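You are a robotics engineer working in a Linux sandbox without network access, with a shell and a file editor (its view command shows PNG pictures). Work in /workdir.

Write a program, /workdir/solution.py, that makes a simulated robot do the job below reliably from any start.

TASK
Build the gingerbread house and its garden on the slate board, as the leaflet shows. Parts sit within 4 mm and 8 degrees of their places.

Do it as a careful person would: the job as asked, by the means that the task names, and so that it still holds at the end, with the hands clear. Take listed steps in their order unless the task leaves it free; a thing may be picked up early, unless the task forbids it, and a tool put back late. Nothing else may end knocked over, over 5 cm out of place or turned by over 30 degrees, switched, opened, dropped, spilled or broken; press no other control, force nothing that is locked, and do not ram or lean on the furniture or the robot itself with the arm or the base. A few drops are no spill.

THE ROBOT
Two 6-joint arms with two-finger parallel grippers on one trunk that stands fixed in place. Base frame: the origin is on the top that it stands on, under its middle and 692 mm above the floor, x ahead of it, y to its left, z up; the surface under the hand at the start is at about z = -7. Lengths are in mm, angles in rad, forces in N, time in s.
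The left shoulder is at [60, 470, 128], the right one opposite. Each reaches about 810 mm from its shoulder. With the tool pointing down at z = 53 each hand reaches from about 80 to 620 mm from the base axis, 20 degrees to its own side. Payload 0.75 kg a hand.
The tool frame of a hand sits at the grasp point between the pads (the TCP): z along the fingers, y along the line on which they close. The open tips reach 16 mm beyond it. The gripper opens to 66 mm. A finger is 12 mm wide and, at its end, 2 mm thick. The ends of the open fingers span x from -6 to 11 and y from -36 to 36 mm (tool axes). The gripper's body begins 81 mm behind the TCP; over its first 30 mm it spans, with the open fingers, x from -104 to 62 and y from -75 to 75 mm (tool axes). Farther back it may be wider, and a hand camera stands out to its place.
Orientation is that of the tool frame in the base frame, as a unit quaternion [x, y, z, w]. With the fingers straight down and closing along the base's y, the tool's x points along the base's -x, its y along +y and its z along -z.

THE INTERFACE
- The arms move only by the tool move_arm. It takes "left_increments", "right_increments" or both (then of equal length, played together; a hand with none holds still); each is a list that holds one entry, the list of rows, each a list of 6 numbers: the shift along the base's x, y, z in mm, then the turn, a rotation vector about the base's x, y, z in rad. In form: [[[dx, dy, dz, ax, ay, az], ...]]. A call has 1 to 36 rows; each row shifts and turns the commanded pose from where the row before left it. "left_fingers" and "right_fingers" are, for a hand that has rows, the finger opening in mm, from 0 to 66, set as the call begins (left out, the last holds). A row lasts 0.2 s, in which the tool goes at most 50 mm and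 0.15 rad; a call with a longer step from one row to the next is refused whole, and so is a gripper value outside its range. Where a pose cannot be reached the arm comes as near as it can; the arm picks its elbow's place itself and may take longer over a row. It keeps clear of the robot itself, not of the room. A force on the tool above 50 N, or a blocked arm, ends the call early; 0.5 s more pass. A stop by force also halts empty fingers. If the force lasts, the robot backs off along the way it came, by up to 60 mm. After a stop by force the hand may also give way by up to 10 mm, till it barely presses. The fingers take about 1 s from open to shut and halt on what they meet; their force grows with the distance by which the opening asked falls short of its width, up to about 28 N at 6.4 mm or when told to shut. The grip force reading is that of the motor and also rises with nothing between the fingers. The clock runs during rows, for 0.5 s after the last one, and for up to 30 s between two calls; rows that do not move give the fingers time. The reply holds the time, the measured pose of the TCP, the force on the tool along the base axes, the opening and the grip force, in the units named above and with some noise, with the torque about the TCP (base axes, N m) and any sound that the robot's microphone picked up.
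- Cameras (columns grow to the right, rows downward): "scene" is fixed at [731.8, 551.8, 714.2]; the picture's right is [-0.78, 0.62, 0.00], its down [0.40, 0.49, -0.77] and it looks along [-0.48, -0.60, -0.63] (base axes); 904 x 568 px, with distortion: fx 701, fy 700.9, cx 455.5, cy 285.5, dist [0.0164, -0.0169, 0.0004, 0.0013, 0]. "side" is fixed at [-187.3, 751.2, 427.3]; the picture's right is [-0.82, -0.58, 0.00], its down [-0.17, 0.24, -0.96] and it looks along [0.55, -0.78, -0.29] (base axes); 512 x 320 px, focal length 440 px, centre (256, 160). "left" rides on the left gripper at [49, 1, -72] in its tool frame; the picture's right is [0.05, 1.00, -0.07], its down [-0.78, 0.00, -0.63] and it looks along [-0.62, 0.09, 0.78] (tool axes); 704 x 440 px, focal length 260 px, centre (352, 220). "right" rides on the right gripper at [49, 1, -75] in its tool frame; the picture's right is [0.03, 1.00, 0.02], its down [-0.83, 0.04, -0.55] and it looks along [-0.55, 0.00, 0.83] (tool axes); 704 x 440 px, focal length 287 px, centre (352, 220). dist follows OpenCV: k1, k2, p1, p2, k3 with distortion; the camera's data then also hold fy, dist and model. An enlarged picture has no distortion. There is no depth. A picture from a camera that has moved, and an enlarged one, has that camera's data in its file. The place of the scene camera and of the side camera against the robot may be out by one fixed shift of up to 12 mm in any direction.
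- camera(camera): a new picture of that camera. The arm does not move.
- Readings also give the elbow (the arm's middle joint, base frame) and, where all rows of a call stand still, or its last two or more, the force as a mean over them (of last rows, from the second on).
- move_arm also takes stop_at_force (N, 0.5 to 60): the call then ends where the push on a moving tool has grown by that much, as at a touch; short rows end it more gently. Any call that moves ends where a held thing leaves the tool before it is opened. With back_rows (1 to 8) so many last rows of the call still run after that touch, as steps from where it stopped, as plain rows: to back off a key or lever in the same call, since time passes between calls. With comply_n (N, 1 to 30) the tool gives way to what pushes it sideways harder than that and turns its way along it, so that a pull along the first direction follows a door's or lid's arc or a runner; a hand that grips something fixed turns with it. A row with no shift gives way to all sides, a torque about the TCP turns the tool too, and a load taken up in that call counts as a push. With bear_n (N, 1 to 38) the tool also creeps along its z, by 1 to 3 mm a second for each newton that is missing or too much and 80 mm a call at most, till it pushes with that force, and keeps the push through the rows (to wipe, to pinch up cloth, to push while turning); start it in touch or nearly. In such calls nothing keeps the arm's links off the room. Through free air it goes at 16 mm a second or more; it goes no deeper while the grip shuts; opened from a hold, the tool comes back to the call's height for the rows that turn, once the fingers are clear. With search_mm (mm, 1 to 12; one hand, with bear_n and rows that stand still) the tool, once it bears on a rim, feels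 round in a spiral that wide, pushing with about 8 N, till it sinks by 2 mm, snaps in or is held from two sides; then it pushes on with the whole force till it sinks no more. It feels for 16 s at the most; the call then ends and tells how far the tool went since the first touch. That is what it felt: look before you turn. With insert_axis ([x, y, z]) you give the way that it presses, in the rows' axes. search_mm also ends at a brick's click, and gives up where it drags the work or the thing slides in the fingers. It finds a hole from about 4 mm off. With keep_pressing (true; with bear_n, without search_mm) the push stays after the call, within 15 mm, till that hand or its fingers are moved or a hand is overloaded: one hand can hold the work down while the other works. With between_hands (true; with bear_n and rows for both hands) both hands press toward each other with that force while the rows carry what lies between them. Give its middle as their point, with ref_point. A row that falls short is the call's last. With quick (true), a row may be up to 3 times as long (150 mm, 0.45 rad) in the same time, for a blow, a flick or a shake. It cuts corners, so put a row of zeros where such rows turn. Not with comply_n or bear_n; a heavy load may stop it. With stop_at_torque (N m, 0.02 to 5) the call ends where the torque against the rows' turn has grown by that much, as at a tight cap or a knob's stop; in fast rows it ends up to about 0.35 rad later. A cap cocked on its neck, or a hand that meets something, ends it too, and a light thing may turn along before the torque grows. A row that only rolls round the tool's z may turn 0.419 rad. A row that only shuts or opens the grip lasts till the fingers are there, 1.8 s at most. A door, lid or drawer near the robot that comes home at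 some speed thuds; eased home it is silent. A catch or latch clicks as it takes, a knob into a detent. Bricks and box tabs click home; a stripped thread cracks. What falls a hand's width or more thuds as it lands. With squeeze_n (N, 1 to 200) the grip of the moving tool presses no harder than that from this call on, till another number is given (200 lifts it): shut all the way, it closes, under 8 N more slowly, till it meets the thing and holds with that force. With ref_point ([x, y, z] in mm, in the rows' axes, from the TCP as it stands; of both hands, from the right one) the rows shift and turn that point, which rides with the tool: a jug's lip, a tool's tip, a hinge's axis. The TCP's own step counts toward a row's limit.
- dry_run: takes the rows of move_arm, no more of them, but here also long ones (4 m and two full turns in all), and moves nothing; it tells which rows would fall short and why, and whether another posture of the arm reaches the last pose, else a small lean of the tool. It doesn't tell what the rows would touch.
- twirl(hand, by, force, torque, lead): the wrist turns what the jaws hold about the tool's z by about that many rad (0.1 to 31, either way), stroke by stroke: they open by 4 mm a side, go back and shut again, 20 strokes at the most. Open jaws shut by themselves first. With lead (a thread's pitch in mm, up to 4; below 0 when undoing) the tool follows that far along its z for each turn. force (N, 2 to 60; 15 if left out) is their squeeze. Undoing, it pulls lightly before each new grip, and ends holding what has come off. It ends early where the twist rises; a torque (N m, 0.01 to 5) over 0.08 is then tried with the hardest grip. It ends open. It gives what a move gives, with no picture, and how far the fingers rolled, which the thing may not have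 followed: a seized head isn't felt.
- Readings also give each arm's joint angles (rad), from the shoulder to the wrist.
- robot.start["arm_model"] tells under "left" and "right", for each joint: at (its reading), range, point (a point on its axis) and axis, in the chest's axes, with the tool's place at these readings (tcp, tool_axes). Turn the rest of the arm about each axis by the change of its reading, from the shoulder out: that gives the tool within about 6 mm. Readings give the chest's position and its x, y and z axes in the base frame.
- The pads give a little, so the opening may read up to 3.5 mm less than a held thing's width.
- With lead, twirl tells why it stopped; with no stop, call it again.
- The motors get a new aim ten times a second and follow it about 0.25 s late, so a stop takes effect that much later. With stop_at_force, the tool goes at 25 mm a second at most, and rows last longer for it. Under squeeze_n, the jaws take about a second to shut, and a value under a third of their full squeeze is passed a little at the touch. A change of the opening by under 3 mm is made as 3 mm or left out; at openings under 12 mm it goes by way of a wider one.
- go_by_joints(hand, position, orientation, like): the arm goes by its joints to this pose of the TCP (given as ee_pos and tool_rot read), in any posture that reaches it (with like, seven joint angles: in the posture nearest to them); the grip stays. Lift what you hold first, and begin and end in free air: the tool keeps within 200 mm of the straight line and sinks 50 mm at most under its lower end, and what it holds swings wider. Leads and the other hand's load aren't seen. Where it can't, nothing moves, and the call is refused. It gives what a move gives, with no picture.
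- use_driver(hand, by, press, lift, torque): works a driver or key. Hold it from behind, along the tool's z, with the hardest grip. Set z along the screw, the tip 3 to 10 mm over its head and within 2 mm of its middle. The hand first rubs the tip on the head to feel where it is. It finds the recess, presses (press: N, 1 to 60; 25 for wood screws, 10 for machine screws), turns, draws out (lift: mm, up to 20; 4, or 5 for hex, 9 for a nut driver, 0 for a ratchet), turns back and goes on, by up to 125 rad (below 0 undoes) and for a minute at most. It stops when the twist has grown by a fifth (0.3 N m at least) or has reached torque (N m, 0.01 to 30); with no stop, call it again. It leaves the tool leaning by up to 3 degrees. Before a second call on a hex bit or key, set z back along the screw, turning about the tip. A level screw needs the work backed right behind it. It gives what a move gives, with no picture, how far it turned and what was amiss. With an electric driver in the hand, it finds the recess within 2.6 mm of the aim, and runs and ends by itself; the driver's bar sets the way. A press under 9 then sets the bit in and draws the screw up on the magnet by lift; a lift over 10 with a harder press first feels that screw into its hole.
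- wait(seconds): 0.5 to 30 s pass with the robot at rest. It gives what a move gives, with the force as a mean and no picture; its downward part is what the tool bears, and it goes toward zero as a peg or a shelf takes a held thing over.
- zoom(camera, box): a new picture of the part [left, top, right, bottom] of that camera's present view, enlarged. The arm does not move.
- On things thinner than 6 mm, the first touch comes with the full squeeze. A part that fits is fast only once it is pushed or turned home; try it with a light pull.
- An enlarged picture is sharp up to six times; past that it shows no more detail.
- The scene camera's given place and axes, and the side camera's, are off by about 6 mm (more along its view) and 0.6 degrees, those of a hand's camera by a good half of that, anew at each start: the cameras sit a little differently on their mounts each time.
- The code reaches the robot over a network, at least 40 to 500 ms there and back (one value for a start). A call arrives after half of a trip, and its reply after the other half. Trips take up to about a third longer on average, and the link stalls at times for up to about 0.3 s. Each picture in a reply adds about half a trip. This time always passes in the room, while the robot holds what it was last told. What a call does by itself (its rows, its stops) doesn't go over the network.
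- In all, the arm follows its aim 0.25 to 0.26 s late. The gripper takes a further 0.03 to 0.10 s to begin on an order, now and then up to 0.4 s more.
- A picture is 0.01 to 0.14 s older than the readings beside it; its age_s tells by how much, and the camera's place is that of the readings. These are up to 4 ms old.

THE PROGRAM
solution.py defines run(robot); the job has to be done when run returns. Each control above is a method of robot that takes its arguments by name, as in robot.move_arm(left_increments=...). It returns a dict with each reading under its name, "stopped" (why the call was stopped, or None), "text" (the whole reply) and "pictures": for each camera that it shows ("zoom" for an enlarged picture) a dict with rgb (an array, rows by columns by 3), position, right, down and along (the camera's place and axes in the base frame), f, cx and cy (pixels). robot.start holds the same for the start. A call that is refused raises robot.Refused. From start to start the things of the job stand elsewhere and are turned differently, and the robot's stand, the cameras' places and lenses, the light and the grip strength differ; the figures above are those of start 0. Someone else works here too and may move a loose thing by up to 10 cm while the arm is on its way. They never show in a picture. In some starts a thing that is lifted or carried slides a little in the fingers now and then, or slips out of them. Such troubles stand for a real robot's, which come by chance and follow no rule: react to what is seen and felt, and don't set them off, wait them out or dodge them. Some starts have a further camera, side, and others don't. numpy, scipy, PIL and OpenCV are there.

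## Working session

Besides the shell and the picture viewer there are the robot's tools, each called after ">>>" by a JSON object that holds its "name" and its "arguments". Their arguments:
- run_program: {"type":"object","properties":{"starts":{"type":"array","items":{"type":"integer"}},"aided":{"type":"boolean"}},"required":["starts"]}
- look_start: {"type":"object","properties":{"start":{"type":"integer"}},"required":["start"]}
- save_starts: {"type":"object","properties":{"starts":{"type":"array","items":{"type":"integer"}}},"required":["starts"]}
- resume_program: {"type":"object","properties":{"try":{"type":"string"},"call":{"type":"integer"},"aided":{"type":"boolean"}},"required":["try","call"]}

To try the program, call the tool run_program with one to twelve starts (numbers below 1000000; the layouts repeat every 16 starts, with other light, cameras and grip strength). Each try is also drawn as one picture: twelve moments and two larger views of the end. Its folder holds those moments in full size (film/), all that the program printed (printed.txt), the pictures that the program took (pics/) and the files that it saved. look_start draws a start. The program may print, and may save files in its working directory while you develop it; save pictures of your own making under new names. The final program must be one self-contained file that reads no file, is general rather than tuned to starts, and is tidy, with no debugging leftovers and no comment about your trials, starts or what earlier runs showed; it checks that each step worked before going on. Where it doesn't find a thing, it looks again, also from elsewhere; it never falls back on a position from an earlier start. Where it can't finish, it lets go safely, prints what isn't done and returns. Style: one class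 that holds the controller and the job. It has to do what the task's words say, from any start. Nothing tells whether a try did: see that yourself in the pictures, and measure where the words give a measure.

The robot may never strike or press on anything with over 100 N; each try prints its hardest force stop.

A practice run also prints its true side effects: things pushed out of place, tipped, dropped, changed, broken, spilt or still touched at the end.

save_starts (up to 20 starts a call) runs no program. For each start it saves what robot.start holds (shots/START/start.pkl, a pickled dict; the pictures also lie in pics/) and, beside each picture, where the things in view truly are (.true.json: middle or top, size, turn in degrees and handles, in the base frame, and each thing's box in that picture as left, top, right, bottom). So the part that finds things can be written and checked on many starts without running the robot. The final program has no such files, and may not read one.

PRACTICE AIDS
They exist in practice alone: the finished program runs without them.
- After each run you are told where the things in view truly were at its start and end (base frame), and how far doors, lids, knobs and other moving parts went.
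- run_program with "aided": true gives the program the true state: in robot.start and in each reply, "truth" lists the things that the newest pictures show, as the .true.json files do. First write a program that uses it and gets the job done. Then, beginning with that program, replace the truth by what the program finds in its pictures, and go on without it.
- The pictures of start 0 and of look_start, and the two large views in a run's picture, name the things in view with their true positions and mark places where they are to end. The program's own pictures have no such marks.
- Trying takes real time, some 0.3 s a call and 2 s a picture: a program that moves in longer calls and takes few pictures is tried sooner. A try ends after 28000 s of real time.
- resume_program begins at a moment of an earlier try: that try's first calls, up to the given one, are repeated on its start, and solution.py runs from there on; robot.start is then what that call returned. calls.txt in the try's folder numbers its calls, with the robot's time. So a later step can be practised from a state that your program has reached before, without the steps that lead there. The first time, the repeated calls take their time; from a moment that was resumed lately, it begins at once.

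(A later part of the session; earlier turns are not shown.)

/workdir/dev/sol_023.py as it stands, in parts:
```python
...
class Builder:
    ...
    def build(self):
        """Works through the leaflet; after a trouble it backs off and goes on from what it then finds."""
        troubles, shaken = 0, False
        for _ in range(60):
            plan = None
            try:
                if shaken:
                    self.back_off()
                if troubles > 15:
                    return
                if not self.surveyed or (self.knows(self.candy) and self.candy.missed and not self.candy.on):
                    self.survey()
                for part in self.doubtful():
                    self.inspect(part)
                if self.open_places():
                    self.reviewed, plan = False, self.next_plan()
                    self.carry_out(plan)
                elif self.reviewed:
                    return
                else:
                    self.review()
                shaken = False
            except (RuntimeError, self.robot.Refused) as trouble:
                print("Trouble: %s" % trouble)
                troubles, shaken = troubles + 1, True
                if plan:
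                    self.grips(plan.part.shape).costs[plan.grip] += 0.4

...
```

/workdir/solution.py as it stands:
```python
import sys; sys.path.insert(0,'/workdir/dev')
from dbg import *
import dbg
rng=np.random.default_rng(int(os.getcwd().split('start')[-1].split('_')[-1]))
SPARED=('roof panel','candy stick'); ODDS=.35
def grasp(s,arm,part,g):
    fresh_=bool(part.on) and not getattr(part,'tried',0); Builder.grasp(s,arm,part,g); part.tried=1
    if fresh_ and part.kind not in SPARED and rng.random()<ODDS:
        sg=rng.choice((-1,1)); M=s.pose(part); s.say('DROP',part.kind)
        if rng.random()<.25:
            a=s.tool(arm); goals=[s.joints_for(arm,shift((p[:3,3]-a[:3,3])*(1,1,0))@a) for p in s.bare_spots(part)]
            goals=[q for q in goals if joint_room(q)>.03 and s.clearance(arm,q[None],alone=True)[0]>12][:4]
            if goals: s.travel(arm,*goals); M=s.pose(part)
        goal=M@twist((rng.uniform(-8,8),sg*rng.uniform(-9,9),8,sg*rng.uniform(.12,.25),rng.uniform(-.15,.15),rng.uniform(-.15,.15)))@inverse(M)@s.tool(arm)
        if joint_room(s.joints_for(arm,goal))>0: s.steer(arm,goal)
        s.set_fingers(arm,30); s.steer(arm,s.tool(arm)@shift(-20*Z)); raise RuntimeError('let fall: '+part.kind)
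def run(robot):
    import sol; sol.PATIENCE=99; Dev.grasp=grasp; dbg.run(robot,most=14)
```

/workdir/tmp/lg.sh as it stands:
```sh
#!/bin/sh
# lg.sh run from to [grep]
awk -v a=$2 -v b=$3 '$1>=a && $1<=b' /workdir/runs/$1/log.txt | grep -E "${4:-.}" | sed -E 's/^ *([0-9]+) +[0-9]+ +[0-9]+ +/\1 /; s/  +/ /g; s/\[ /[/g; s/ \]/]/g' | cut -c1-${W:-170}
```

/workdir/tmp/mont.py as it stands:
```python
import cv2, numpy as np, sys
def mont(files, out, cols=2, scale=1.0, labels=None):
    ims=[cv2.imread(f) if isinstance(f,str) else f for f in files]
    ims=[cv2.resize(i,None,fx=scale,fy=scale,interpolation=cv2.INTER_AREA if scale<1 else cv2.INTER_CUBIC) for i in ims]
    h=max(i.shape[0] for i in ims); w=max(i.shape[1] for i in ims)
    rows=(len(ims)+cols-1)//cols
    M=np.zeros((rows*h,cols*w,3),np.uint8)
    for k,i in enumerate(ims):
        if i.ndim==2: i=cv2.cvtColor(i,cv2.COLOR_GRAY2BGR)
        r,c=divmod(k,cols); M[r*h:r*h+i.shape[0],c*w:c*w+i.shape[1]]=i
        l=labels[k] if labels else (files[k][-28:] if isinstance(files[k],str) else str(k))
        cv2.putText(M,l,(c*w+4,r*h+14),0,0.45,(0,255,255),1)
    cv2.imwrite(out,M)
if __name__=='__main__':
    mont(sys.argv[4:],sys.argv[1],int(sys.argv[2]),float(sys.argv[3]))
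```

>>> {"name": "run_program", "arguments": {"starts": [96,97,98,99,100,101,102,103], "aided": true}}

```text
start 96: the program ran to its end; ended at 1008 s after 933 calls; force stops 0; side effects: none; picture: runs/032_start96/film.png
truly, at the start (base frame, mm): slate board middle [302.0, -55.0, 2.0], turned -90.0 degrees; gingerbread side wall middle [154.0, 290.0, 45.0], turned 91.0 degrees; gingerbread side wall middle [278.0, 291.0, 45.0], turned -89.0 degrees; gingerbread gable middle [237.0, 291.0, 71.0], turned 91.0 degrees; gingerbread gable middle [361.0, 292.0, 71.0], turned 91.0 degrees; gingerbread lower tree half middle [415.0, -312.0, 47.0], turned 96.0 degrees; gingerbread lower tree half middle [454.0, -309.0, 47.0], turned -84.0 degrees; gingerbread upper tree half middle [339.0, -320.0, 47.0], turned 96.0 degrees; gingerbread upper tree half middle [377.0, -316.0, 47.0], turned -84.0 degrees; gingerbread fence middle [223.0, -331.0, 26.0], turned 96.0 degrees; gingerbread fence middle [262.0, -327.0, 26.0], turned 96.0 degrees; gingerbread toadstool middle [300.0, -324.0, 29.0], turned 96.0 degrees; gingerbread roof panel middle [195.0, 290.0, 49.0], turned 91.0 degrees; gingerbread roof panel middle [319.0, 292.0, 49.0], turned -89.0 degrees; candy stick middle [177.0, -188.0, 8.0], turned -159.0 degrees; coconut milk tin middle [478.0, 174.0, 43.0], turned -137.0 degrees
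truly, at the end (base frame, mm): slate board middle [302.0, -55.0, 2.0], turned -90.0 degrees; gingerbread side wall middle [341.0, -9.0, 41.0], turned -1.0 degrees; gingerbread side wall middle [340.0, -101.0, 41.0], turned -1.0 degrees; gingerbread gable middle [390.0, -55.0, 68.0], turned 90.0 degrees; gingerbread gable middle [290.0, -55.0, 68.0], turned 90.0 degrees; gingerbread lower tree half middle [252.0, 52.0, 43.0], turned 90.0 degrees; gingerbread lower tree half middle [251.0, -160.0, 43.0], turned -90.0 degrees; gingerbread upper tree half middle [252.0, 52.0, 43.0], turned 0.0 degrees; gingerbread upper tree half middle [251.0, -161.0, 43.0], turned 179.0 degrees; gingerbread fence middle [198.0, -120.0, 22.0], turned 90.0 degrees; gingerbread fence middle [198.0, 11.0, 22.0], turned -90.0 degrees; gingerbread toadstool middle [243.0, -13.0, 25.0], turned 91.0 degrees; gingerbread roof panel middle [341.0, -22.0, 104.0], turned 0.0 degrees; gingerbread roof panel middle [340.0, -88.0, 104.0], turned 180.0 degrees; candy stick middle [341.0, -55.0, 139.0], turned 0.0 degrees; wide biscuit rack middle [254.0, 291.0, 6.0], turned -89.0 degrees
377 let fall: upper tree half
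635 let fall: gable
786 an arm came down on something
933 All parts are in their places.
real 1305 cpu 139 open 0

start 97: the program ran to its end; ended at 1300 s after 1061 calls; force stops 0; side effects: none; picture: runs/032_start97/film.png
truly, at the start (base frame, mm): slate board middle [323.0, 74.0, 3.0], turned -96.0 degrees; gingerbread side wall middle [269.0, 426.0, 49.0], turned 109.0 degrees; gingerbread side wall middle [312.0, 440.0, 49.0], turned 109.0 degrees; gingerbread gable middle [439.0, 483.0, 78.0], turned 109.0 degrees; gingerbread gable middle [482.0, 497.0, 78.0], turned 109.0 degrees; gingerbread lower tree half middle [304.0, -214.0, 51.0], turned 94.0 degrees; gingerbread lower tree half middle [387.0, -208.0, 51.0], turned -86.0 degrees; gingerbread upper tree half middle [346.0, -211.0, 51.0], turned -86.0 degrees; gingerbread upper tree half middle [429.0, -205.0, 51.0], turned 94.0 degrees; gingerbread fence middle [179.0, -223.0, 28.0], turned 94.0 degrees; gingerbread fence middle [221.0, -220.0, 28.0], turned 94.0 degrees; gingerbread toadstool middle [262.0, -217.0, 32.0], turned 94.0 degrees; gingerbread roof panel middle [354.0, 454.0, 53.0], turned 109.0 degrees; gingerbread roof panel middle [397.0, 468.0, 53.0], turned 109.0 degrees; candy stick middle [358.0, -346.0, -1.0], turned 20.0 degrees; narrow biscuit rack middle [304.0, -214.0, 7.0], turned -86.0 degrees
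truly, at the end (base frame, mm): slate board middle [325.0, 71.0, 3.0], turned -95.0 degrees; gingerbread side wall middle [361.0, 18.0, 45.0], turned 175.0 degrees; gingerbread side wall middle [371.0, 117.0, 45.0], turned 175.0 degrees; gingerbread gable middle [420.0, 62.0, 74.0], turned 85.0 degrees; gingerbread gable middle [312.0, 72.0, 74.0], turned -95.0 degrees; gingerbread lower tree half middle [282.0, 190.0, 47.0], turned 85.0 degrees; gingerbread lower tree half middle [260.0, -38.0, 47.0], turned -96.0 degrees; gingerbread upper tree half middle [260.0, -38.0, 47.0], turned -6.0 degrees; gingerbread upper tree half middle [282.0, 190.0, 47.0], turned 174.0 degrees; gingerbread fence middle [219.0, 152.0, 24.0], turned 84.0 degrees; gingerbread fence middle [206.0, 11.0, 24.0], turned 85.0 degrees; gingerbread toadstool middle [265.0, 120.0, 28.0], turned 86.0 degrees; gingerbread roof panel middle [369.0, 103.0, 114.0], turned 174.0 degrees; gingerbread roof panel middle [363.0, 32.0, 114.0], turned 174.0 degrees; candy stick middle [366.0, 67.0, 152.0], turned -6.0 degrees; stick rest middle [340.0, -295.0, 5.0], turned -84.0 degrees
250 let fall: lower tree half
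317 the lower tree half has been moved
524 let fall: side wall
614 the side wall has been moved
719 let fall: gable
1061 All parts are in their places.
real 1583 cpu 178 open 0

start 98: the program ran to its end; ended at 1694 s after 1238 calls; force stops 0; side effects: none; picture: runs/032_start98/film.png
truly, at the start (base frame, mm): slate board middle [335.0, -97.0, 2.0], turned 159.0 degrees; gingerbread side wall middle [262.0, -391.0, 46.0], turned 92.0 degrees; gingerbread side wall middle [304.0, -389.0, 46.0], turned 91.0 degrees; gingerbread gable middle [346.0, -388.0, 73.0], turned 92.0 degrees; gingerbread gable middle [430.0, -385.0, 73.0], turned 92.0 degrees; gingerbread lower tree half middle [423.0, 180.0, 48.0], turned 103.0 degrees; gingerbread lower tree half middle [538.0, 205.0, 48.0], turned -77.0 degrees; gingerbread upper tree half middle [461.0, 188.0, 48.0], turned 103.0 degrees; gingerbread upper tree half middle [500.0, 197.0, 48.0], turned -77.0 degrees; gingerbread fence middle [308.0, 154.0, 26.0], turned 103.0 degrees; gingerbread fence middle [346.0, 163.0, 26.0], turned 103.0 degrees; gingerbread toadstool middle [385.0, 171.0, 30.0], turned 103.0 degrees; gingerbread roof panel middle [472.0, -384.0, 50.0], turned 92.0 degrees; gingerbread roof panel middle [388.0, -387.0, 50.0], turned 92.0 degrees; candy stick middle [64.0, -285.0, -1.0], turned 176.0 degrees; narrow biscuit rack middle [423.0, 180.0, 7.0], turned -77.0 degrees
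truly, at the end (base frame, mm): slate board middle [335.0, -96.0, 2.0], turned 159.0 degrees; gingerbread side wall middle [262.0, -391.0, 46.0], turned 92.0 degrees; gingerbread side wall middle [304.0, -389.0, 46.0], turned 91.0 degrees; gingerbread gable middle [346.0, -388.0, 73.0], turned 92.0 degrees; gingerbread gable middle [430.0, -385.0, 73.0], turned 92.0 degrees; gingerbread lower tree half middle [253.0, -10.0, 44.0], turned 158.0 degrees; gingerbread lower tree half middle [454.0, -88.0, 44.0], turned -21.0 degrees; gingerbread upper tree half middle [448.0, 259.0, 7.0], turned 97.0 degrees; gingerbread upper tree half middle [454.0, -88.0, 44.0], turned 69.0 degrees; gingerbread fence middle [312.0, 26.0, 22.0], turned 159.0 degrees; gingerbread fence middle [435.0, -22.0, 22.0], turned 159.0 degrees; gingerbread toadstool middle [395.0, -55.0, 26.0], turned 159.0 degrees; gingerbread roof panel middle [472.0, -384.0, 50.0], turned 92.0 degrees; gingerbread roof panel middle [388.0, -387.0, 50.0], turned 92.0 degrees; candy stick middle [64.0, -285.0, -1.0], turned 176.0 degrees; narrow biscuit rack middle [435.0, 183.0, 7.0], turned -77.0 degrees
137 let fall: fence
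240 let fall: lower tree half
384 let fall: upper tree half
468 the fingers missed the upper tree half
478 the upper tree half is not where it was
554 the upper tree half is not where it was
743 no upper tree half can be got at
815 no upper tree half can be got at
885 no upper tree half can be got at
956 no upper tree half can be got at
1026 no upper tree half can be got at
1097 no upper tree half can be got at
1168 no upper tree half can be got at
1238 no upper tree half can be got at
KeyError('too many troubles')
real 2010 cpu 444 open 8

start 99: the program ran to its end; ended at 1008 s after 887 calls; force stops 0; side effects: none; picture: runs/032_start99/film.png
truly, at the start (base frame, mm): slate board middle [233.0, -8.0, 9.0], turned 91.0 degrees; gingerbread side wall middle [158.0, 234.0, 53.0], turned 117.0 degrees; gingerbread side wall middle [196.0, 253.0, 53.0], turned 117.0 degrees; gingerbread gable middle [308.0, 311.0, 80.0], turned 117.0 degrees; gingerbread gable middle [345.0, 331.0, 80.0], turned 117.0 degrees; gingerbread lower tree half middle [333.0, -259.0, 55.0], turned 96.0 degrees; gingerbread lower tree half middle [450.0, -246.0, 55.0], turned 96.0 degrees; gingerbread upper tree half middle [411.0, -250.0, 55.0], turned 96.0 degrees; gingerbread upper tree half middle [372.0, -255.0, 55.0], turned 96.0 degrees; gingerbread fence middle [216.0, -272.0, 33.0], turned 96.0 degrees; gingerbread fence middle [255.0, -268.0, 33.0], turned 96.0 degrees; gingerbread toadstool middle [294.0, -263.0, 36.0], turned 96.0 degrees; gingerbread roof panel middle [233.0, 272.0, 57.0], turned 117.0 degrees; gingerbread roof panel middle [271.0, 292.0, 57.0], turned 117.0 degrees; candy stick middle [278.0, -420.0, 6.0], turned 8.0 degrees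; narrow biscuit rack middle [333.0, -259.0, 13.0], turned -84.0 degrees
truly, at the end (base frame, mm): slate board middle [232.0, -8.0, 9.0], turned 91.0 degrees; gingerbread side wall middle [192.0, 38.0, 49.0], turned -179.0 degrees; gingerbread side wall middle [195.0, -56.0, 49.0], turned 1.0 degrees; gingerbread gable middle [244.0, -7.0, 76.0], turned 92.0 degrees; gingerbread gable middle [142.0, -10.0, 76.0], turned 92.0 degrees; gingerbread lower tree half middle [286.0, -114.0, 51.0], turned 91.0 degrees; gingerbread lower tree half middle [281.0, 101.0, 51.0], turned 92.0 degrees; gingerbread upper tree half middle [286.0, -114.0, 51.0], turned 1.0 degrees; gingerbread upper tree half middle [281.0, 102.0, 51.0], turned -178.0 degrees; gingerbread fence middle [337.0, 62.0, 29.0], turned -89.0 degrees; gingerbread fence middle [340.0, -72.0, 29.0], turned -89.0 degrees; gingerbread toadstool middle [295.0, -48.0, 33.0], turned 91.0 degrees; gingerbread roof panel middle [194.0, -42.0, 113.0], turned -179.0 degrees; gingerbread roof panel middle [192.0, 25.0, 113.0], turned 1.0 degrees; candy stick middle [193.0, -8.0, 149.0], turned -179.0 degrees; stick rest middle [296.0, -346.0, 13.0], turned -81.0 degrees
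321 let fall: upper tree half
491 let fall: side wall
887 All parts are in their places.
real 1327 cpu 133 open 0

start 100: the program ran to its end; ended at 1378 s after 960 calls; force stops 0; side effects: none; picture: runs/032_start100/film.png
truly, at the start (base frame, mm): slate board middle [245.0, 96.0, 1.0], turned 98.0 degrees; gingerbread side wall middle [345.0, 401.0, 47.0], turned -73.0 degrees; gingerbread side wall middle [260.0, 376.0, 47.0], turned 107.0 degrees; gingerbread gable middle [387.0, 414.0, 75.0], turned 107.0 degrees; gingerbread gable middle [430.0, 426.0, 75.0], turned 107.0 degrees; gingerbread lower tree half middle [399.0, -222.0, 49.0], turned 89.0 degrees; gingerbread lower tree half middle [358.0, -221.0, 49.0], turned 89.0 degrees; gingerbread upper tree half middle [316.0, -220.0, 49.0], turned 89.0 degrees; gingerbread upper tree half middle [440.0, -222.0, 49.0], turned 89.0 degrees; gingerbread fence middle [193.0, -218.0, 26.0], turned 89.0 degrees; gingerbread fence middle [234.0, -219.0, 26.0], turned 89.0 degrees; gingerbread toadstool middle [275.0, -219.0, 30.0], turned 89.0 degrees; gingerbread roof panel middle [302.0, 388.0, 51.0], turned 107.0 degrees; gingerbread roof panel middle [217.0, 363.0, 51.0], turned -73.0 degrees; candy stick middle [216.0, -344.0, -3.0], turned -31.0 degrees; narrow biscuit rack middle [316.0, -220.0, 5.0], turned -91.0 degrees
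truly, at the end (base frame, mm): slate board middle [245.0, 96.0, 1.0], turned 98.0 degrees; gingerbread side wall middle [211.0, 41.0, 43.0], turned -172.0 degrees; gingerbread side wall middle [198.0, 139.0, 43.0], turned -172.0 degrees; gingerbread gable middle [151.0, 82.0, 71.0], turned 98.0 degrees; gingerbread gable middle [259.0, 96.0, 71.0], turned 98.0 degrees; gingerbread lower tree half middle [283.0, 216.0, 45.0], turned 98.0 degrees; gingerbread lower tree half middle [314.0, -9.0, 45.0], turned 98.0 degrees; gingerbread upper tree half middle [284.0, 217.0, 45.0], turned -172.0 degrees; gingerbread upper tree half middle [314.0, -9.0, 45.0], turned 8.0 degrees; gingerbread fence middle [346.0, 181.0, 22.0], turned -82.0 degrees; gingerbread fence middle [365.0, 41.0, 22.0], turned -82.0 degrees; gingerbread toadstool middle [314.0, 62.0, 26.0], turned 97.0 degrees; gingerbread roof panel middle [209.0, 54.0, 110.0], turned -172.0 degrees; gingerbread roof panel middle [200.0, 124.0, 110.0], turned -172.0 degrees; candy stick middle [206.0, 89.0, 148.0], turned 8.0 degrees; wide biscuit rack middle [323.0, 395.0, 5.0], turned -73.0 degrees
139 let fall: fence
279 let fall: lower tree half
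649 let fall: gable
733 no clear way for the left arm
960 All parts are in their places.
real 1595 cpu 164 open 0

start 101: the program ran to its end; ended at 1426 s after 1204 calls; force stops 0; side effects: none; picture: runs/032_start101/film.png
truly, at the start (base frame, mm): slate board middle [301.0, -78.0, 4.0], turned -73.0 degrees; gingerbread side wall middle [129.0, 252.0, 48.0], turned 80.0 degrees; gingerbread side wall middle [170.0, 245.0, 48.0], turned 80.0 degrees; gingerbread gable middle [294.0, 223.0, 74.0], turned 80.0 degrees; gingerbread gable middle [335.0, 216.0, 74.0], turned 80.0 degrees; gingerbread lower tree half middle [350.0, -330.0, 50.0], turned 95.0 degrees; gingerbread lower tree half middle [466.0, -319.0, 50.0], turned -85.0 degrees; gingerbread upper tree half middle [428.0, -323.0, 50.0], turned 95.0 degrees; gingerbread upper tree half middle [389.0, -326.0, 50.0], turned -85.0 degrees; gingerbread fence middle [234.0, -340.0, 28.0], turned 95.0 degrees; gingerbread fence middle [273.0, -337.0, 28.0], turned 95.0 degrees; gingerbread toadstool middle [311.0, -316.0, 32.0], turned 95.0 degrees; gingerbread roof panel middle [211.0, 238.0, 52.0], turned 80.0 degrees; gingerbread roof panel middle [252.0, 231.0, 52.0], turned 80.0 degrees; candy stick middle [127.0, -272.0, 1.0], turned -8.0 degrees; rooibos box middle [539.0, -30.0, 50.0], turned 121.0 degrees
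truly, at the end (base frame, mm): slate board middle [301.0, -78.0, 4.0], turned -73.0 degrees; gingerbread side wall middle [324.0, -22.0, 44.0], turned 17.0 degrees; gingerbread side wall middle [352.0, -111.0, 44.0], turned 17.0 degrees; gingerbread gable middle [387.0, -52.0, 71.0], turned 108.0 degrees; gingerbread gable middle [290.0, -82.0, 71.0], turned 107.0 degrees; gingerbread lower tree half middle [221.0, 9.0, 46.0], turned 107.0 degrees; gingerbread lower tree half middle [285.0, -195.0, 46.0], turned -73.0 degrees; gingerbread upper tree half middle [285.0, -195.0, 46.0], turned 17.0 degrees; gingerbread upper tree half middle [221.0, 9.0, 46.0], turned 17.0 degrees; gingerbread fence middle [181.0, -46.0, 24.0], turned 108.0 degrees; gingerbread fence middle [220.0, -173.0, 24.0], turned 107.0 degrees; gingerbread toadstool middle [232.0, -58.0, 28.0], turned -73.0 degrees; gingerbread roof panel middle [328.0, -36.0, 108.0], turned 17.0 degrees; gingerbread roof panel middle [347.0, -99.0, 107.0], turned -163.0 degrees; candy stick middle [338.0, -67.0, 143.0], turned 17.0 degrees; hob cream bottle middle [381.0, -458.0, 110.0], turned 82.0 degrees
225 let fall: lower tree half
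449 let fall: upper tree half
565 the upper tree half did not go in
583 a part that was in its place has shifted
789 let fall: gable
959 let fall: gable
1204 All parts are in their places.
real 1704 cpu 194 open 0

start 102: the program ran to its end; ended at 1154 s after 702 calls; force stops 0; side effects: ginger tree is still touched; picture: runs/032_start102/film.png
truly, at the start (base frame, mm): slate board middle [233.0, 16.0, -1.0], turned -87.0 degrees; gingerbread side wall middle [230.0, 277.0, 41.0], turned -82.0 degrees; gingerbread side wall middle [270.0, 283.0, 41.0], turned 98.0 degrees; gingerbread gable middle [310.0, 288.0, 67.0], turned 98.0 degrees; gingerbread gable middle [150.0, 266.0, 67.0], turned -82.0 degrees; gingerbread lower tree half middle [309.0, -231.0, 43.0], turned 99.0 degrees; gingerbread lower tree half middle [346.0, -225.0, 43.0], turned 99.0 degrees; gingerbread upper tree half middle [383.0, -218.0, 43.0], turned 99.0 degrees; gingerbread upper tree half middle [420.0, -212.0, 43.0], turned 99.0 degrees; gingerbread fence middle [198.0, -249.0, 22.0], turned 99.0 degrees; gingerbread fence middle [235.0, -243.0, 22.0], turned 99.0 degrees; gingerbread toadstool middle [272.0, -237.0, 25.0], turned 99.0 degrees; gingerbread roof panel middle [351.0, 294.0, 45.0], turned 98.0 degrees; gingerbread roof panel middle [190.0, 272.0, 45.0], turned 98.0 degrees; candy stick middle [306.0, -312.0, -4.0], turned -180.0 degrees; narrow biscuit rack middle [309.0, -231.0, 3.0], turned -81.0 degrees
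truly, at the end (base frame, mm): slate board middle [232.0, 13.0, -1.0], turned -86.0 degrees; gingerbread side wall middle [230.0, 277.0, 41.0], turned -82.0 degrees; gingerbread side wall middle [270.0, 283.0, 41.0], turned 98.0 degrees; gingerbread gable middle [310.0, 288.0, 67.0], turned 98.0 degrees; gingerbread gable middle [150.0, 266.0, 67.0], turned -82.0 degrees; gingerbread lower tree half middle [190.0, -94.0, 39.0], turned 94.0 degrees; gingerbread lower tree half middle [179.0, 109.0, 78.0], turned -84.0 degrees; gingerbread upper tree half middle [384.0, -224.0, 43.0], turned 99.0 degrees; gingerbread upper tree half middle [419.0, -213.0, 43.0], turned 99.0 degrees; gingerbread fence middle [127.0, 70.0, 18.0], turned -86.0 degrees; gingerbread fence middle [134.0, -58.0, 18.0], turned -86.0 degrees; gingerbread toadstool middle [171.0, 49.0, 22.0], turned 94.0 degrees; gingerbread roof panel middle [351.0, 294.0, 45.0], turned 98.0 degrees; gingerbread roof panel middle [190.0, 272.0, 45.0], turned 98.0 degrees; candy stick middle [306.0, -312.0, -4.0], turned -180.0 degrees; wide biscuit rack middle [250.0, 280.0, 3.0], turned -82.0 degrees
53 let fall: fence
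176 let fall: fence
415 let fall: lower tree half
493 the fingers missed the lower tree half
546 the lower tree half or its place has moved
563 the lower tree half and its place were not both seen
580 the lower tree half and its place were not both seen
597 the lower tree half and its place were not both seen
615 the lower tree half and its place were not both seen
633 the lower tree half and its place were not both seen
651 the lower tree half and its place were not both seen
668 the lower tree half and its place were not both seen
685 the lower tree half and its place were not both seen
702 the lower tree half and its place were not both seen
KeyError('too many troubles')
real 1467 cpu 260 open 10

start 103: the program ran to its end; ended at 2458 s after 1452 calls; force stops 0; side effects: none; picture: runs/032_start103/film.png
truly, at the start (base frame, mm): slate board middle [298.0, -59.0, 5.0], turned 175.0 degrees; gingerbread side wall middle [273.0, 297.0, 48.0], turned 73.0 degrees; gingerbread side wall middle [390.0, 260.0, 48.0], turned 73.0 degrees; gingerbread gable middle [429.0, 248.0, 74.0], turned 73.0 degrees; gingerbread gable middle [468.0, 236.0, 74.0], turned 73.0 degrees; gingerbread lower tree half middle [450.0, -314.0, 50.0], turned 72.0 degrees; gingerbread lower tree half middle [413.0, -303.0, 50.0], turned 72.0 degrees; gingerbread upper tree half middle [377.0, -291.0, 50.0], turned 72.0 degrees; gingerbread upper tree half middle [486.0, -326.0, 50.0], turned 72.0 degrees; gingerbread fence middle [268.0, -257.0, 29.0], turned 72.0 degrees; gingerbread fence middle [304.0, -268.0, 29.0], turned 72.0 degrees; gingerbread toadstool middle [341.0, -280.0, 32.0], turned 72.0 degrees; gingerbread roof panel middle [351.0, 272.0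, 52.0], turned 73.0 degrees; gingerbread roof panel middle [312.0, 285.0, 52.0], turned 73.0 degrees; candy stick middle [143.0, -289.0, 2.0], turned 31.0 degrees; narrow biscuit rack middle [377.0, -291.0, 10.0], turned -108.0 degrees
truly, at the end (base frame, mm): slate board middle [298.0, -60.0, 5.0], turned 175.0 degrees; gingerbread side wall middle [249.0, -94.0, 44.0], turned -95.0 degrees; gingerbread side wall middle [341.0, -102.0, 44.0], turned -95.0 degrees; gingerbread gable middle [291.0, -148.0, 70.0], turned -5.0 degrees; gingerbread gable middle [299.0, -49.0, 70.0], turned -5.0 degrees; gingerbread lower tree half middle [198.0, -2.0, 46.0], turned -5.0 degrees; gingerbread lower tree half middle [407.0, -19.0, 46.0], turned -5.0 degrees; gingerbread upper tree half middle [198.0, -1.0, 46.0], turned 85.0 degrees; gingerbread upper tree half middle [407.0, -19.0, 46.0], turned 85.0 degrees; gingerbread fence middle [371.0, 37.0, 25.0], turned 175.0 degrees; gingerbread fence middle [241.0, 48.0, 25.0], turned 175.0 degrees; gingerbread toadstool middle [343.0, -4.0, 28.0], turned -4.0 degrees; gingerbread roof panel middle [328.0, -101.0, 107.0], turned 85.0 degrees; gingerbread roof panel middle [263.0, -94.0, 107.0], turned -95.0 degrees; candy stick middle [295.0, -96.0, 141.0], turned 85.0 degrees; pepper mill middle [347.0, 458.0, 89.0], turned -110.0 degrees
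54 let fall: toadstool
186 no toadstool can be got at
236 no toadstool can be got at
285 no toadstool can be got at
334 no toadstool can be got at
383 no toadstool can be got at
432 no toadstool can be got at
729 let fall: side wall
793 an arm was stopped: stopped in row 5 (left hand): the held t
911 let fall: side wall
1007 let fall: gable
1167 let fall: gable
1452 All parts are in their places.
real 2497 cpu 437 open 0
```

```bash
cd /workdir && cp dev/sol_023.py solution.py; for r in runs/032*; do echo $r; grep -h "PLAN\|TOLD\|INSPECTED\|FALLEN" $r/log.txt | awk '/let fall/{p=1} /PLAN/{if(p){print; p=0; next} else next} /TOLD/{p=1} {print}' | grep -v "not both seen\|can be got" | cut -c1-5,17-120 | sed 's/Trouble: //; s/room //; s/ end.*//; s/ tree half//; s/\(INSPECTED False\).*/\1/' | head -32; done
```

```text
runs/032_start100
 139 TOLD let fall: fence
 182 INSPECTED True [-9.6  0.8 -0.   0.1 -0.1 -0.1] True
 182 PLAN fence -> fence 3.3 0 l32,26/30
 279 TOLD let fall: lower
 321 INSPECTED True [-3.1  0.5  0.   3.3 -0.2  0.5] True
 321 PLAN lower -> lower 1.5 0 r-9,66/-60
 649 TOLD let fall: gable
 708 INSPECTED False
 718 FALLEN gable True [497.4 440.5  19.6] tilt 104
 718 PLAN gable -> gable 5.9 0 l-58,10/180fE20 r0,112/30
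 733 TOLD no clear way for the left arm
 740 PLAN gable -> gable 5.2 0 l-58,10/180fE20 r0,112/-30f
 960 TOLD All parts are in their places.
runs/032_start101
 225 TOLD let fall: lower
 281 INSPECTED False
 291 FALLEN lower True [ 325.6 -346.1   30.8] tilt 90
 291 PLAN lower -> lower 9.6 0 r0,63/0E20 l-16,12/-80 r-9,66/20
 449 TOLD let fall: upper
 489 INSPECTED True [-2.  -0.9  0.5 -7.6 -0.2 -0.1] True
 489 PLAN upper -> upper 2.1 0 r14,43/20
 565 TOLD the upper did not go in
 570 PLAN upper -> upper 2.3 0 r14,43/20
 583 TOLD a part that was in its place has shifted
 596 INSPECTED True [-0.5  0.7  0.9 12.5  0.2 -0.2] True
 596 PLAN lower -> lower 1.0 0 l-11,43/-40
 789 TOLD let fall: gable
 852 INSPECTED False
 863 FALLEN gable True [312.7 225.1  82.2] tilt 22
 863 PLAN gable -> gable 5.3 0 l76,78/45E40 r0,112/-10
 959 TOLD let fall: gable
1003 INSPECTED True [ 6.2  1.6  0.4  7.9  0.2 -0.2] True
1003 PLAN gable -> gable 0.7 0 l0,112/40
1204 TOLD All parts are in their places.
runs/032_start102
  53 TOLD let fall: fence
 109 INSPECTED False
 120 FALLEN fence True [ 210.4 -257.1   29.6] tilt 90
 120 PLAN toadstool -> toads 1.6 0 r-11,35/-30
 176 TOLD let fall: fence
 218 FALLEN fence True [ 257.8 -417.5   17.9] tilt 0
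 242 INSPECTED False
 253 FALLEN fence True [ 210.7 -257.8   29.4] tilt 90
 253 PLAN fence -> fence 0.7 0 r-11,26/0f
 415 TOLD let fall: lower
 471 INSPECTED False
 482 FALLEN lower True [ 369.1 -205.9   62.6] tilt 26
 482 PLAN lower -> lower 3.3 0 r-10,66/50f
 493 TOLD the fingers missed the lower
 499 PLAN lower -> lower 3.5 0 r-10,66/10
 546 TOLD the lower or its place has moved
 547 PLAN lower -> lower 0.9 0 r-10,66/-20
 564 PLAN lower -> lower 1.3 0 r-10,66/-20
 581 PLAN lower -> lower 1.7 0 r-10,66/-20
 598 PLAN lower -> lower 2.1 0 r-10,66/-20
 616 PLAN lower -> lower 2.5 0 r-10,66/-20
 634 PLAN lower -> lower 2.9 0 r-10,66/-20
 652 PLAN lower -> lower 3.3 0 r-10,66/-20
 669 PLAN lower -> lower 3.7 0 r-10,66/-20
 686 PLAN lower -> lower 4.1 0 r-10,66/-20
runs/032_start103
  54 TOLD let fall: toadstool
  96 FALLEN toadstool False [ 555.7 -349.    48.3] tilt 30
 106 FALLEN toadstool False [ 531.6 -548.9   60.9] tilt 25
 106 PLAN fence -> fence 1.5 0 r11,26/0
 226 FALLEN toadstool False [ 559.1 -352.8   44.6] tilt 33
 236 FALLEN toadstool False [ 528.3 -546.4   64.3] tilt 13
 275 FALLEN toadstool False [ 393.3 -458.7   18.6] tilt 6
 285 FALLEN toadstool False [ 530.6 -553.9   62. ] tilt 13
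 324 FALLEN toadstool False [ 393.2 -458.8   17.3] tilt 11
 334 FALLEN toadstool False [ 393.2 -459.3   17. ] tilt 20
 373 FALLEN toadstool False [ 390.4 -462.4   18.9] tilt 13
 383 FALLEN toadstool False [ 555.1 -349.2   65.6] tilt 22
 422 FALLEN toadstool False [ 392.3 -459.7   17.4] tilt 45
 432 FALLEN toadstool False [ 554.6 -347.6   48. ] tilt 30
 471 FALLEN toadstool True [ 392.3 -460.3   18.9] tilt 73
 471 PLAN toadstool -> toads 0.8 0 r0,35/-40f
 729 TOLD let fall: side wall
 774 FALLEN side wall True [106.6 231.    3.2] tilt 90
 774 PLAN side wall -> side  5.9 0 l63,47/117E0 r0,59/-10
 793 TOLD an arm was stopped: stopped in row 5 (left hand): the held thing left the tool; the comman
 834 FALLEN side wall True [106.  229.1   3.6] tilt 90
 834 PLAN side wall -> side  5.8 0 l-63,47/-180E0 r0,59/10f
 911 TOLD let fall: side wall
 952 INSPECTED True [-4.6 -0.9  0.1 -7.2  0.  -0. ] True
 952 PLAN side wall -> side  2.1 0 l-63,66/-50f
1007 TOLD let fall: gable
1063 INSPECTED False
1073 FALLEN gable True [459.6 236.7  86.7] tilt 20
1073 PLAN gable -> gable 5.0 0 l74,76/45fE40 r0,112/0f
1167 TOLD let fall: gable
1225 INSPECTED False
1235 FALLEN gable True [422.3 265.4  30. ] tilt 90
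runs/032_start96
 377 TOLD let fall: upper
 417 INSPECTED True [ 4.1  0.8  0.4  7.5 -0.  -1.3] True
 417 PLAN upper -> upper 1.8 0 r-14,43/-20f
 635 TOLD let fall: gable
 691 INSPECTED False
 701 FALLEN gable True [291.4 306.7  72.7] tilt 48
 701 PLAN gable -> gable 5.1 0 l74,76/45fE40 r0,112/-20
 786 TOLD an arm came down on something
 788 PLAN roof panel -> roof  0.3 0 l0,71/0
 933 TOLD All parts are in their places.
runs/032_start97
 250 TOLD let fall: lower
 294 FALLEN lower True [186.   27.1  14.3] tilt 92
 294 PLAN lower -> lower 7.6 0 l0,3/180fE20 r-11,43/-40
 317 TOLD the lower has been moved
 318 PLAN lower -> lower 5.2 0 l0,3/180fE20 r11,43/40f
 524 TOLD let fall: side wall
 580 INSPECTED False
 590 FALLEN side wall True [300.6 423.1  60.9] tilt 37
 590 PLAN side wall -> side  5.1 0 l-63,49/0fE20 r0,59/20
 614 TOLD the side wall has been moved
 616 PLAN side wall -> side  4.9 0 l-63,49/0fE20 r0,59/20f
 719 TOLD let fall: gable
 762 FALLEN gable True [410.6 306.1  11.6] tilt 89
 762 PLAN gable -> gable 6.0 0 l-59,32/-180E0 r0,112/30
1061 TOLD All parts are in their places.
runs/032_start98
 137 TOLD let fall: fence
 180 FALLEN fence True [322.1 281.4  19.7] tilt 1
 180 PLAN fence -> fence 0.7 0 l-11,27/40f
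 240 TOLD let fall: lower
 283 FALLEN lower True [411.8 280.1  40.9] tilt 0
 283 PLAN lower -> lower 0.4 0 l-10,66/20
 384 TOLD let fall: upper
 446 INSPECTED False
 457 FALLEN upper True [477.8 186.8  58.9] tilt 33
 457 PLAN upper -> upper 4.2 0 l0,79/0f
 468 TOLD the fingers missed the upper
 471 PLAN upper -> upper 4.6 0 l0,79/0f
 478 TOLD the upper is not where it was
 537 INSPECTED False
 548 FALLEN upper True [444.7 257.7  15.2] tilt 96
 548 PLAN upper -> upper 1.6 0 l14,43/20
 554 TOLD the upper is not where it was
 613 INSPECTED False
 624 FALLEN upper True [444.8 257.5  15. ] tilt 97
 654 INSPECTED False
 665 FALLEN upper True [513.6 193.1  31.5] tilt 90
 665 PLAN upper -> upper 7.1 0 l0,5/-180E0 r-14,43/-20f
 804 INSPECTED False
 815 FALLEN upper True [444.6 257.7  14.9] tilt 96
 874 INSPECTED False
 885 FALLEN upper True [444.5 257.9  15.1] tilt 96
 945 INSPECTED False
 956 FALLEN upper True [444.6 257.8  15.1] tilt 96
1015 INSPECTED False
1026 FALLEN upper True [444.6 257.9  15.1] tilt 97
1086 INSPECTED False
1097 FALLEN upper True [444.6 257.6  14.9] tilt 97
runs/032_start99
 321 TOLD let fall: upper
 383 INSPECTED False
 394 FALLEN upper True [ 410.9 -259.6   31.1] tilt 90
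 394 PLAN upper -> upper 6.9 0 r0,5/117fE0 l14,43/20
 491 TOLD let fall: side wall
 533 INSPECTED True [ 8.9 -0.2  0.5 -6.7  0.  -0.2] True
 533 PLAN side wall -> side  0.2 0 l0,59/-20f
 887 TOLD All parts are in their places.
```

```bash
cd /workdir && sh tmp/lg.sh 032_start102 482 563 | cut -c1-150 | grep -v set_fingers | head -70; cd runs/032_start102; python3 ../../tmp/mont.py ../../tmp/o.jpg 4 0.42 $(ls v04[89]*r.jpg v050*r.jpg | head -6) $(ls v05[456]*.jpg | tail -14 | head -6)
```

```text
482 fuse sc83 ri77 le97 si86 | up:98/0.64/0.1 ca:116/0.91/0.0 bo:148/0.99/0.1 na:898/0.82/0.0
482 fuse ri78 ri56 ri67 sc0 ri85 le0 si67 | lo:504/0.72/1.1
482 FALLEN lower tree half True [369.1 -205.9 62.6] tilt 26
482 SURVEY leaflet [24.3 98.9] rest True candy [308.5 -309.7 -3.8] {'scene': np.True_, 'side': np.True_}
482 PLAN lower tree half -> lower 3.3 room 0 r-10,66/50f end 0 0
483 travel right 8 gap 65.5 q [1.14 -0.08 2.14 -0.81 0.98 -0.39]
484 fuse ri91 | up:81/0.93/0.1 up:59/0.39/0.0 na:84/0.90/0.0 lo:125/0.93/0.1
486 travel right 16 gap 17.9 q [0.27 0.47 1.63 0.8 1.55 -1.58]
487 fuse ri80 | up:77/0.86/0.1 up:75/0.19/0.0 na:50/0.90/0.0 lo:64/0.69/0.2
488 grasp r [-3.4 5.7 -5.8] left [-0.4 0.4 -0.2 0.1 0.1 -0.3] P -9.5
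489 grasp r [-11.5 16.6 -14.] left [-0.8 -0.2 0.6 0.1 -0. 0.1] P -0.6
490 settle r [-4.4 5.2 -4.] left [0.2 -2. -0.5 -0.2 0.2 -0.] P -3.0
493 TOLD Trouble: the fingers missed the lower tree half
494 back_off r [2.8 -4.1 3.5] left [2.3 -0.2 0.9 -0. -0.2 0.] P -10.4
495 back_off r [8.7 -9.7 8.9] left [2.4 -0.7 1.2 -0. -0.1 -0.3] P -9.1
496 back_off r [14. -17.6 15.6] left [2. 0.6 1. -0.3 -0.1 -0.5] P -10.0
497 back_off r [13.5 -16.3 15.3] left [0.6 0.4 1. -0. -0. -0.2] P -9.3
498 back_off r [12.1 -16.5 15.4] left [-0. -0.5 0.3 0.2 0.1 -0.2] P 0.1
499 back_off r [11.5 -17.4 14.7] left [0.1 0.2 1.1 -0. -0.2 -0.1] P -0.2
499 PLAN lower tree half -> lower 3.5 room 0 r-10,66/10 end 0 0
500 travel right 14 gap 17.6 q [0.1 -0.04 2.18 0.91 1.17 -0.15]
502 JUMP lower tree half [1.4 0.1 0.1 -0.5 3.1 -5.6]
502 fuse ri84 | up:74/0.61/0.0 up:53/0.06/0.0 na:71/0.86/0.0 lo:128/0.98/1.4
504 travel right 15 gap 17.6 q [0.54 0.55 1.24 0.23 1.75 2.02]
505 fuse ri80 | up:29/0.69/0.1 up:77/0.12/0.0 na:277/0.88/0.0 lo:75/0.55/0.2
506 grasp r [-3.1 3.3 -6.7] left [-1. -0.4 -1.2 -0.1 0.1 0.1] P -8.9
507 grasp r [-12.2 2.3 -22.3] left [-1.1 0.4 -1.1 -0. 0.4 0.3] P -10.1
508 settle r [-4.9 1.3 -8.1] left [-0.4 -0.7 0.8 0. -0.1 0.4] P 0.3
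509 settle r [-0.4 -0.7 0.8] left [0.5 -0.2 0.9 0. -0.1 0.1] P -10.1
512 grasp r [0. 0. 6.] left [1.1 0.4 1.2 0.3 -0.1 -0.1] P -10.3
513 grasp r [1.1 0.4 30.5] left [1. 0.2 0.2 0. -0.1 -0.2] P -10.1
514 travel right 13 gap 5.9 q [1.38 0.99 0.43 -0.05 1.6 2.92]
515 travel left 25 gap 65.9 q [-1.85 0.01 1.94 0.59 1.36 -1.4]
519 fuse sc92 ri86 le91 si72 | lo*:299/0.92/8.2 ga:200/0.76/0.3 to:216/0.90/0.2 fe:389/0.83/0.3 bo:511/0.93/0.1 wi:230/0.67/0.1
520 set_down r [-3.4 6.6 -4.5] left [2.6 10.9 3.8 -0.3 -0. 0.1] P -0.5
521 set_down r [2.6 10.9 -3.2] left [2.3 9.8 4.3 0. -0. 0.] P -0.6
522 set_down r [2.3 9.8 -1.7] left [-1.4 5.5 14.3 -0.2 0. 0.3] P -5.8
526 fuse sc90 ri28 le84 si60 | lo*:255/0.57/2.8 ga:140/0.84/0.2 to:210/0.88/0.1 fe:386/0.81/0.1 bo:389/0.70/0.2 wi:205/0.60/0.2
527 settle r [-0.3 4. 11.8] left [-1. 13.1 -1.5 -0.5 0.1 0.7] P -7.9
528 settle r [-1. 13.1 -1.5] left [-1.4 12.8 0.9 -0.4 0.2 0.3] P 1.9
529 settle r [-1.4 12.8 0.9] left [1.4 12.8 1.2 -0.2 0.1 0.1] P -0.3
530 settle r [1.4 12.8 1.2] left [4.2 11.7 -2.7 -0.6 0.2 -0.1] P 3.0
531 pressure_after r [4.2 11.7 -8.2] left [-2.2 8. -2.9 -1.6 0.3 0.4] P 2.9
532 pressure_after r [-2.2 8. -2.9] left [-1.1 10.2 0.9 -0.6 0.4 0.5] P 3.0
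533 pressure_after r [-1.1 10.2 -2.6] left [-1.6 8.5 -1.6 -1. 0.5 0.7] P 2.0
534 pressure_after r [-1.6 8.5 -2.1] left [3.3 6.4 -1.8 -1.6 0.3 0.3] P 0.3
535 pressure_after r [3.3 6.4 -3.7] left [0.3 7. -3.3 -1.5 0.3 0.6] P 2.2
536 pressure_after r [0.3 7. -3.3] left [-1.4 8.5 -4. -1.1 0.5 0.7] P 1.1
540 JUMP lower tree half * [0.4 -2.6 -0.7 0.8 6.4 0.6]
540 fuse sc86 ri25 le88 si61 | lo*:334/0.65/3.5 ga:148/0.83/0.1 to:214/0.85/0.0 fe:391/0.79/0.1 bo:427/0.70/0.1 wi:228/0.66/0.1
541 GRIP lower tree half steer (5.9, 13.7) (6.6, 12.7) z 17
541 pressure_after r [1.2 9.8 -3.8] left [3. 30.2 -7.8 -1.9 0.8 0.3] P 7.0
542 pressure_after r [3. 30.2 -7.8] left [1.5 30.3 -6.1 -1.9 0.7 0.8] P 4.0
546 JUMP board [3. -0.9 0. 0. 0. 0.5]
546 JUMP lower tree half * [-2.5 -4.4 3.4 2.2 19.7 1.3]
546 fuse sc86 ri70 le87 si70 | lo*:422/0.62/11.6 ga:140/0.82/0.1 to:206/0.94/3.7 fe:441/0.80/4.1 bo:463/0.92/3.2 wi:202/0.65/0.1
546 TOLD Trouble: the lower tree half or its place has moved
547 PLAN lower tree half -> lower 0.9 room 0 r-10,66/-20 end 0 0
548 GRIP lower tree half travel (6.6, 12.0) (5.9, 12.4) z 51
548 travel right 26 gap 5.9 q [1.37 0.59 1.19 -0.02 0.99 -0.32]
549 travel left 7 gap 65.9 q [-1.96 0. 2.11 0.8 1.2 -2.17]
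553 fuse sc91 ri70 le83 si77 | lo*:287/0.07/1.1 ga:250/0.84/0.1 to:176/0.90/0.1 fe:341/0.79/0.0 bo:445/0.92/0.2
554 travel left 7 gap 65.9 q [-2.09 0.1 2.23 0.99 1.29 -1.82]
558 fuse sc93 ri69 le72 si77 | lo*:292/0.05/0.1 ga:241/0.69/0.0 to:157/0.94/0.0 fe:325/0.76/0.0 bo:391/0.88/0.0
559 travel left 27 gap 65.9 q [-0.65 0.27 1.82 -0.68 1.47 2.18]
563 fuse sc91 ri86 le90 si76 | lo*:412/0.16/0.0 ga:314/0.73/0.1 to:250/0.88/0.1 fe:435/0.78/0.1 bo:563/0.94/0.1
563 TOLD Trouble: the lower tree half and its place were not both seen
```

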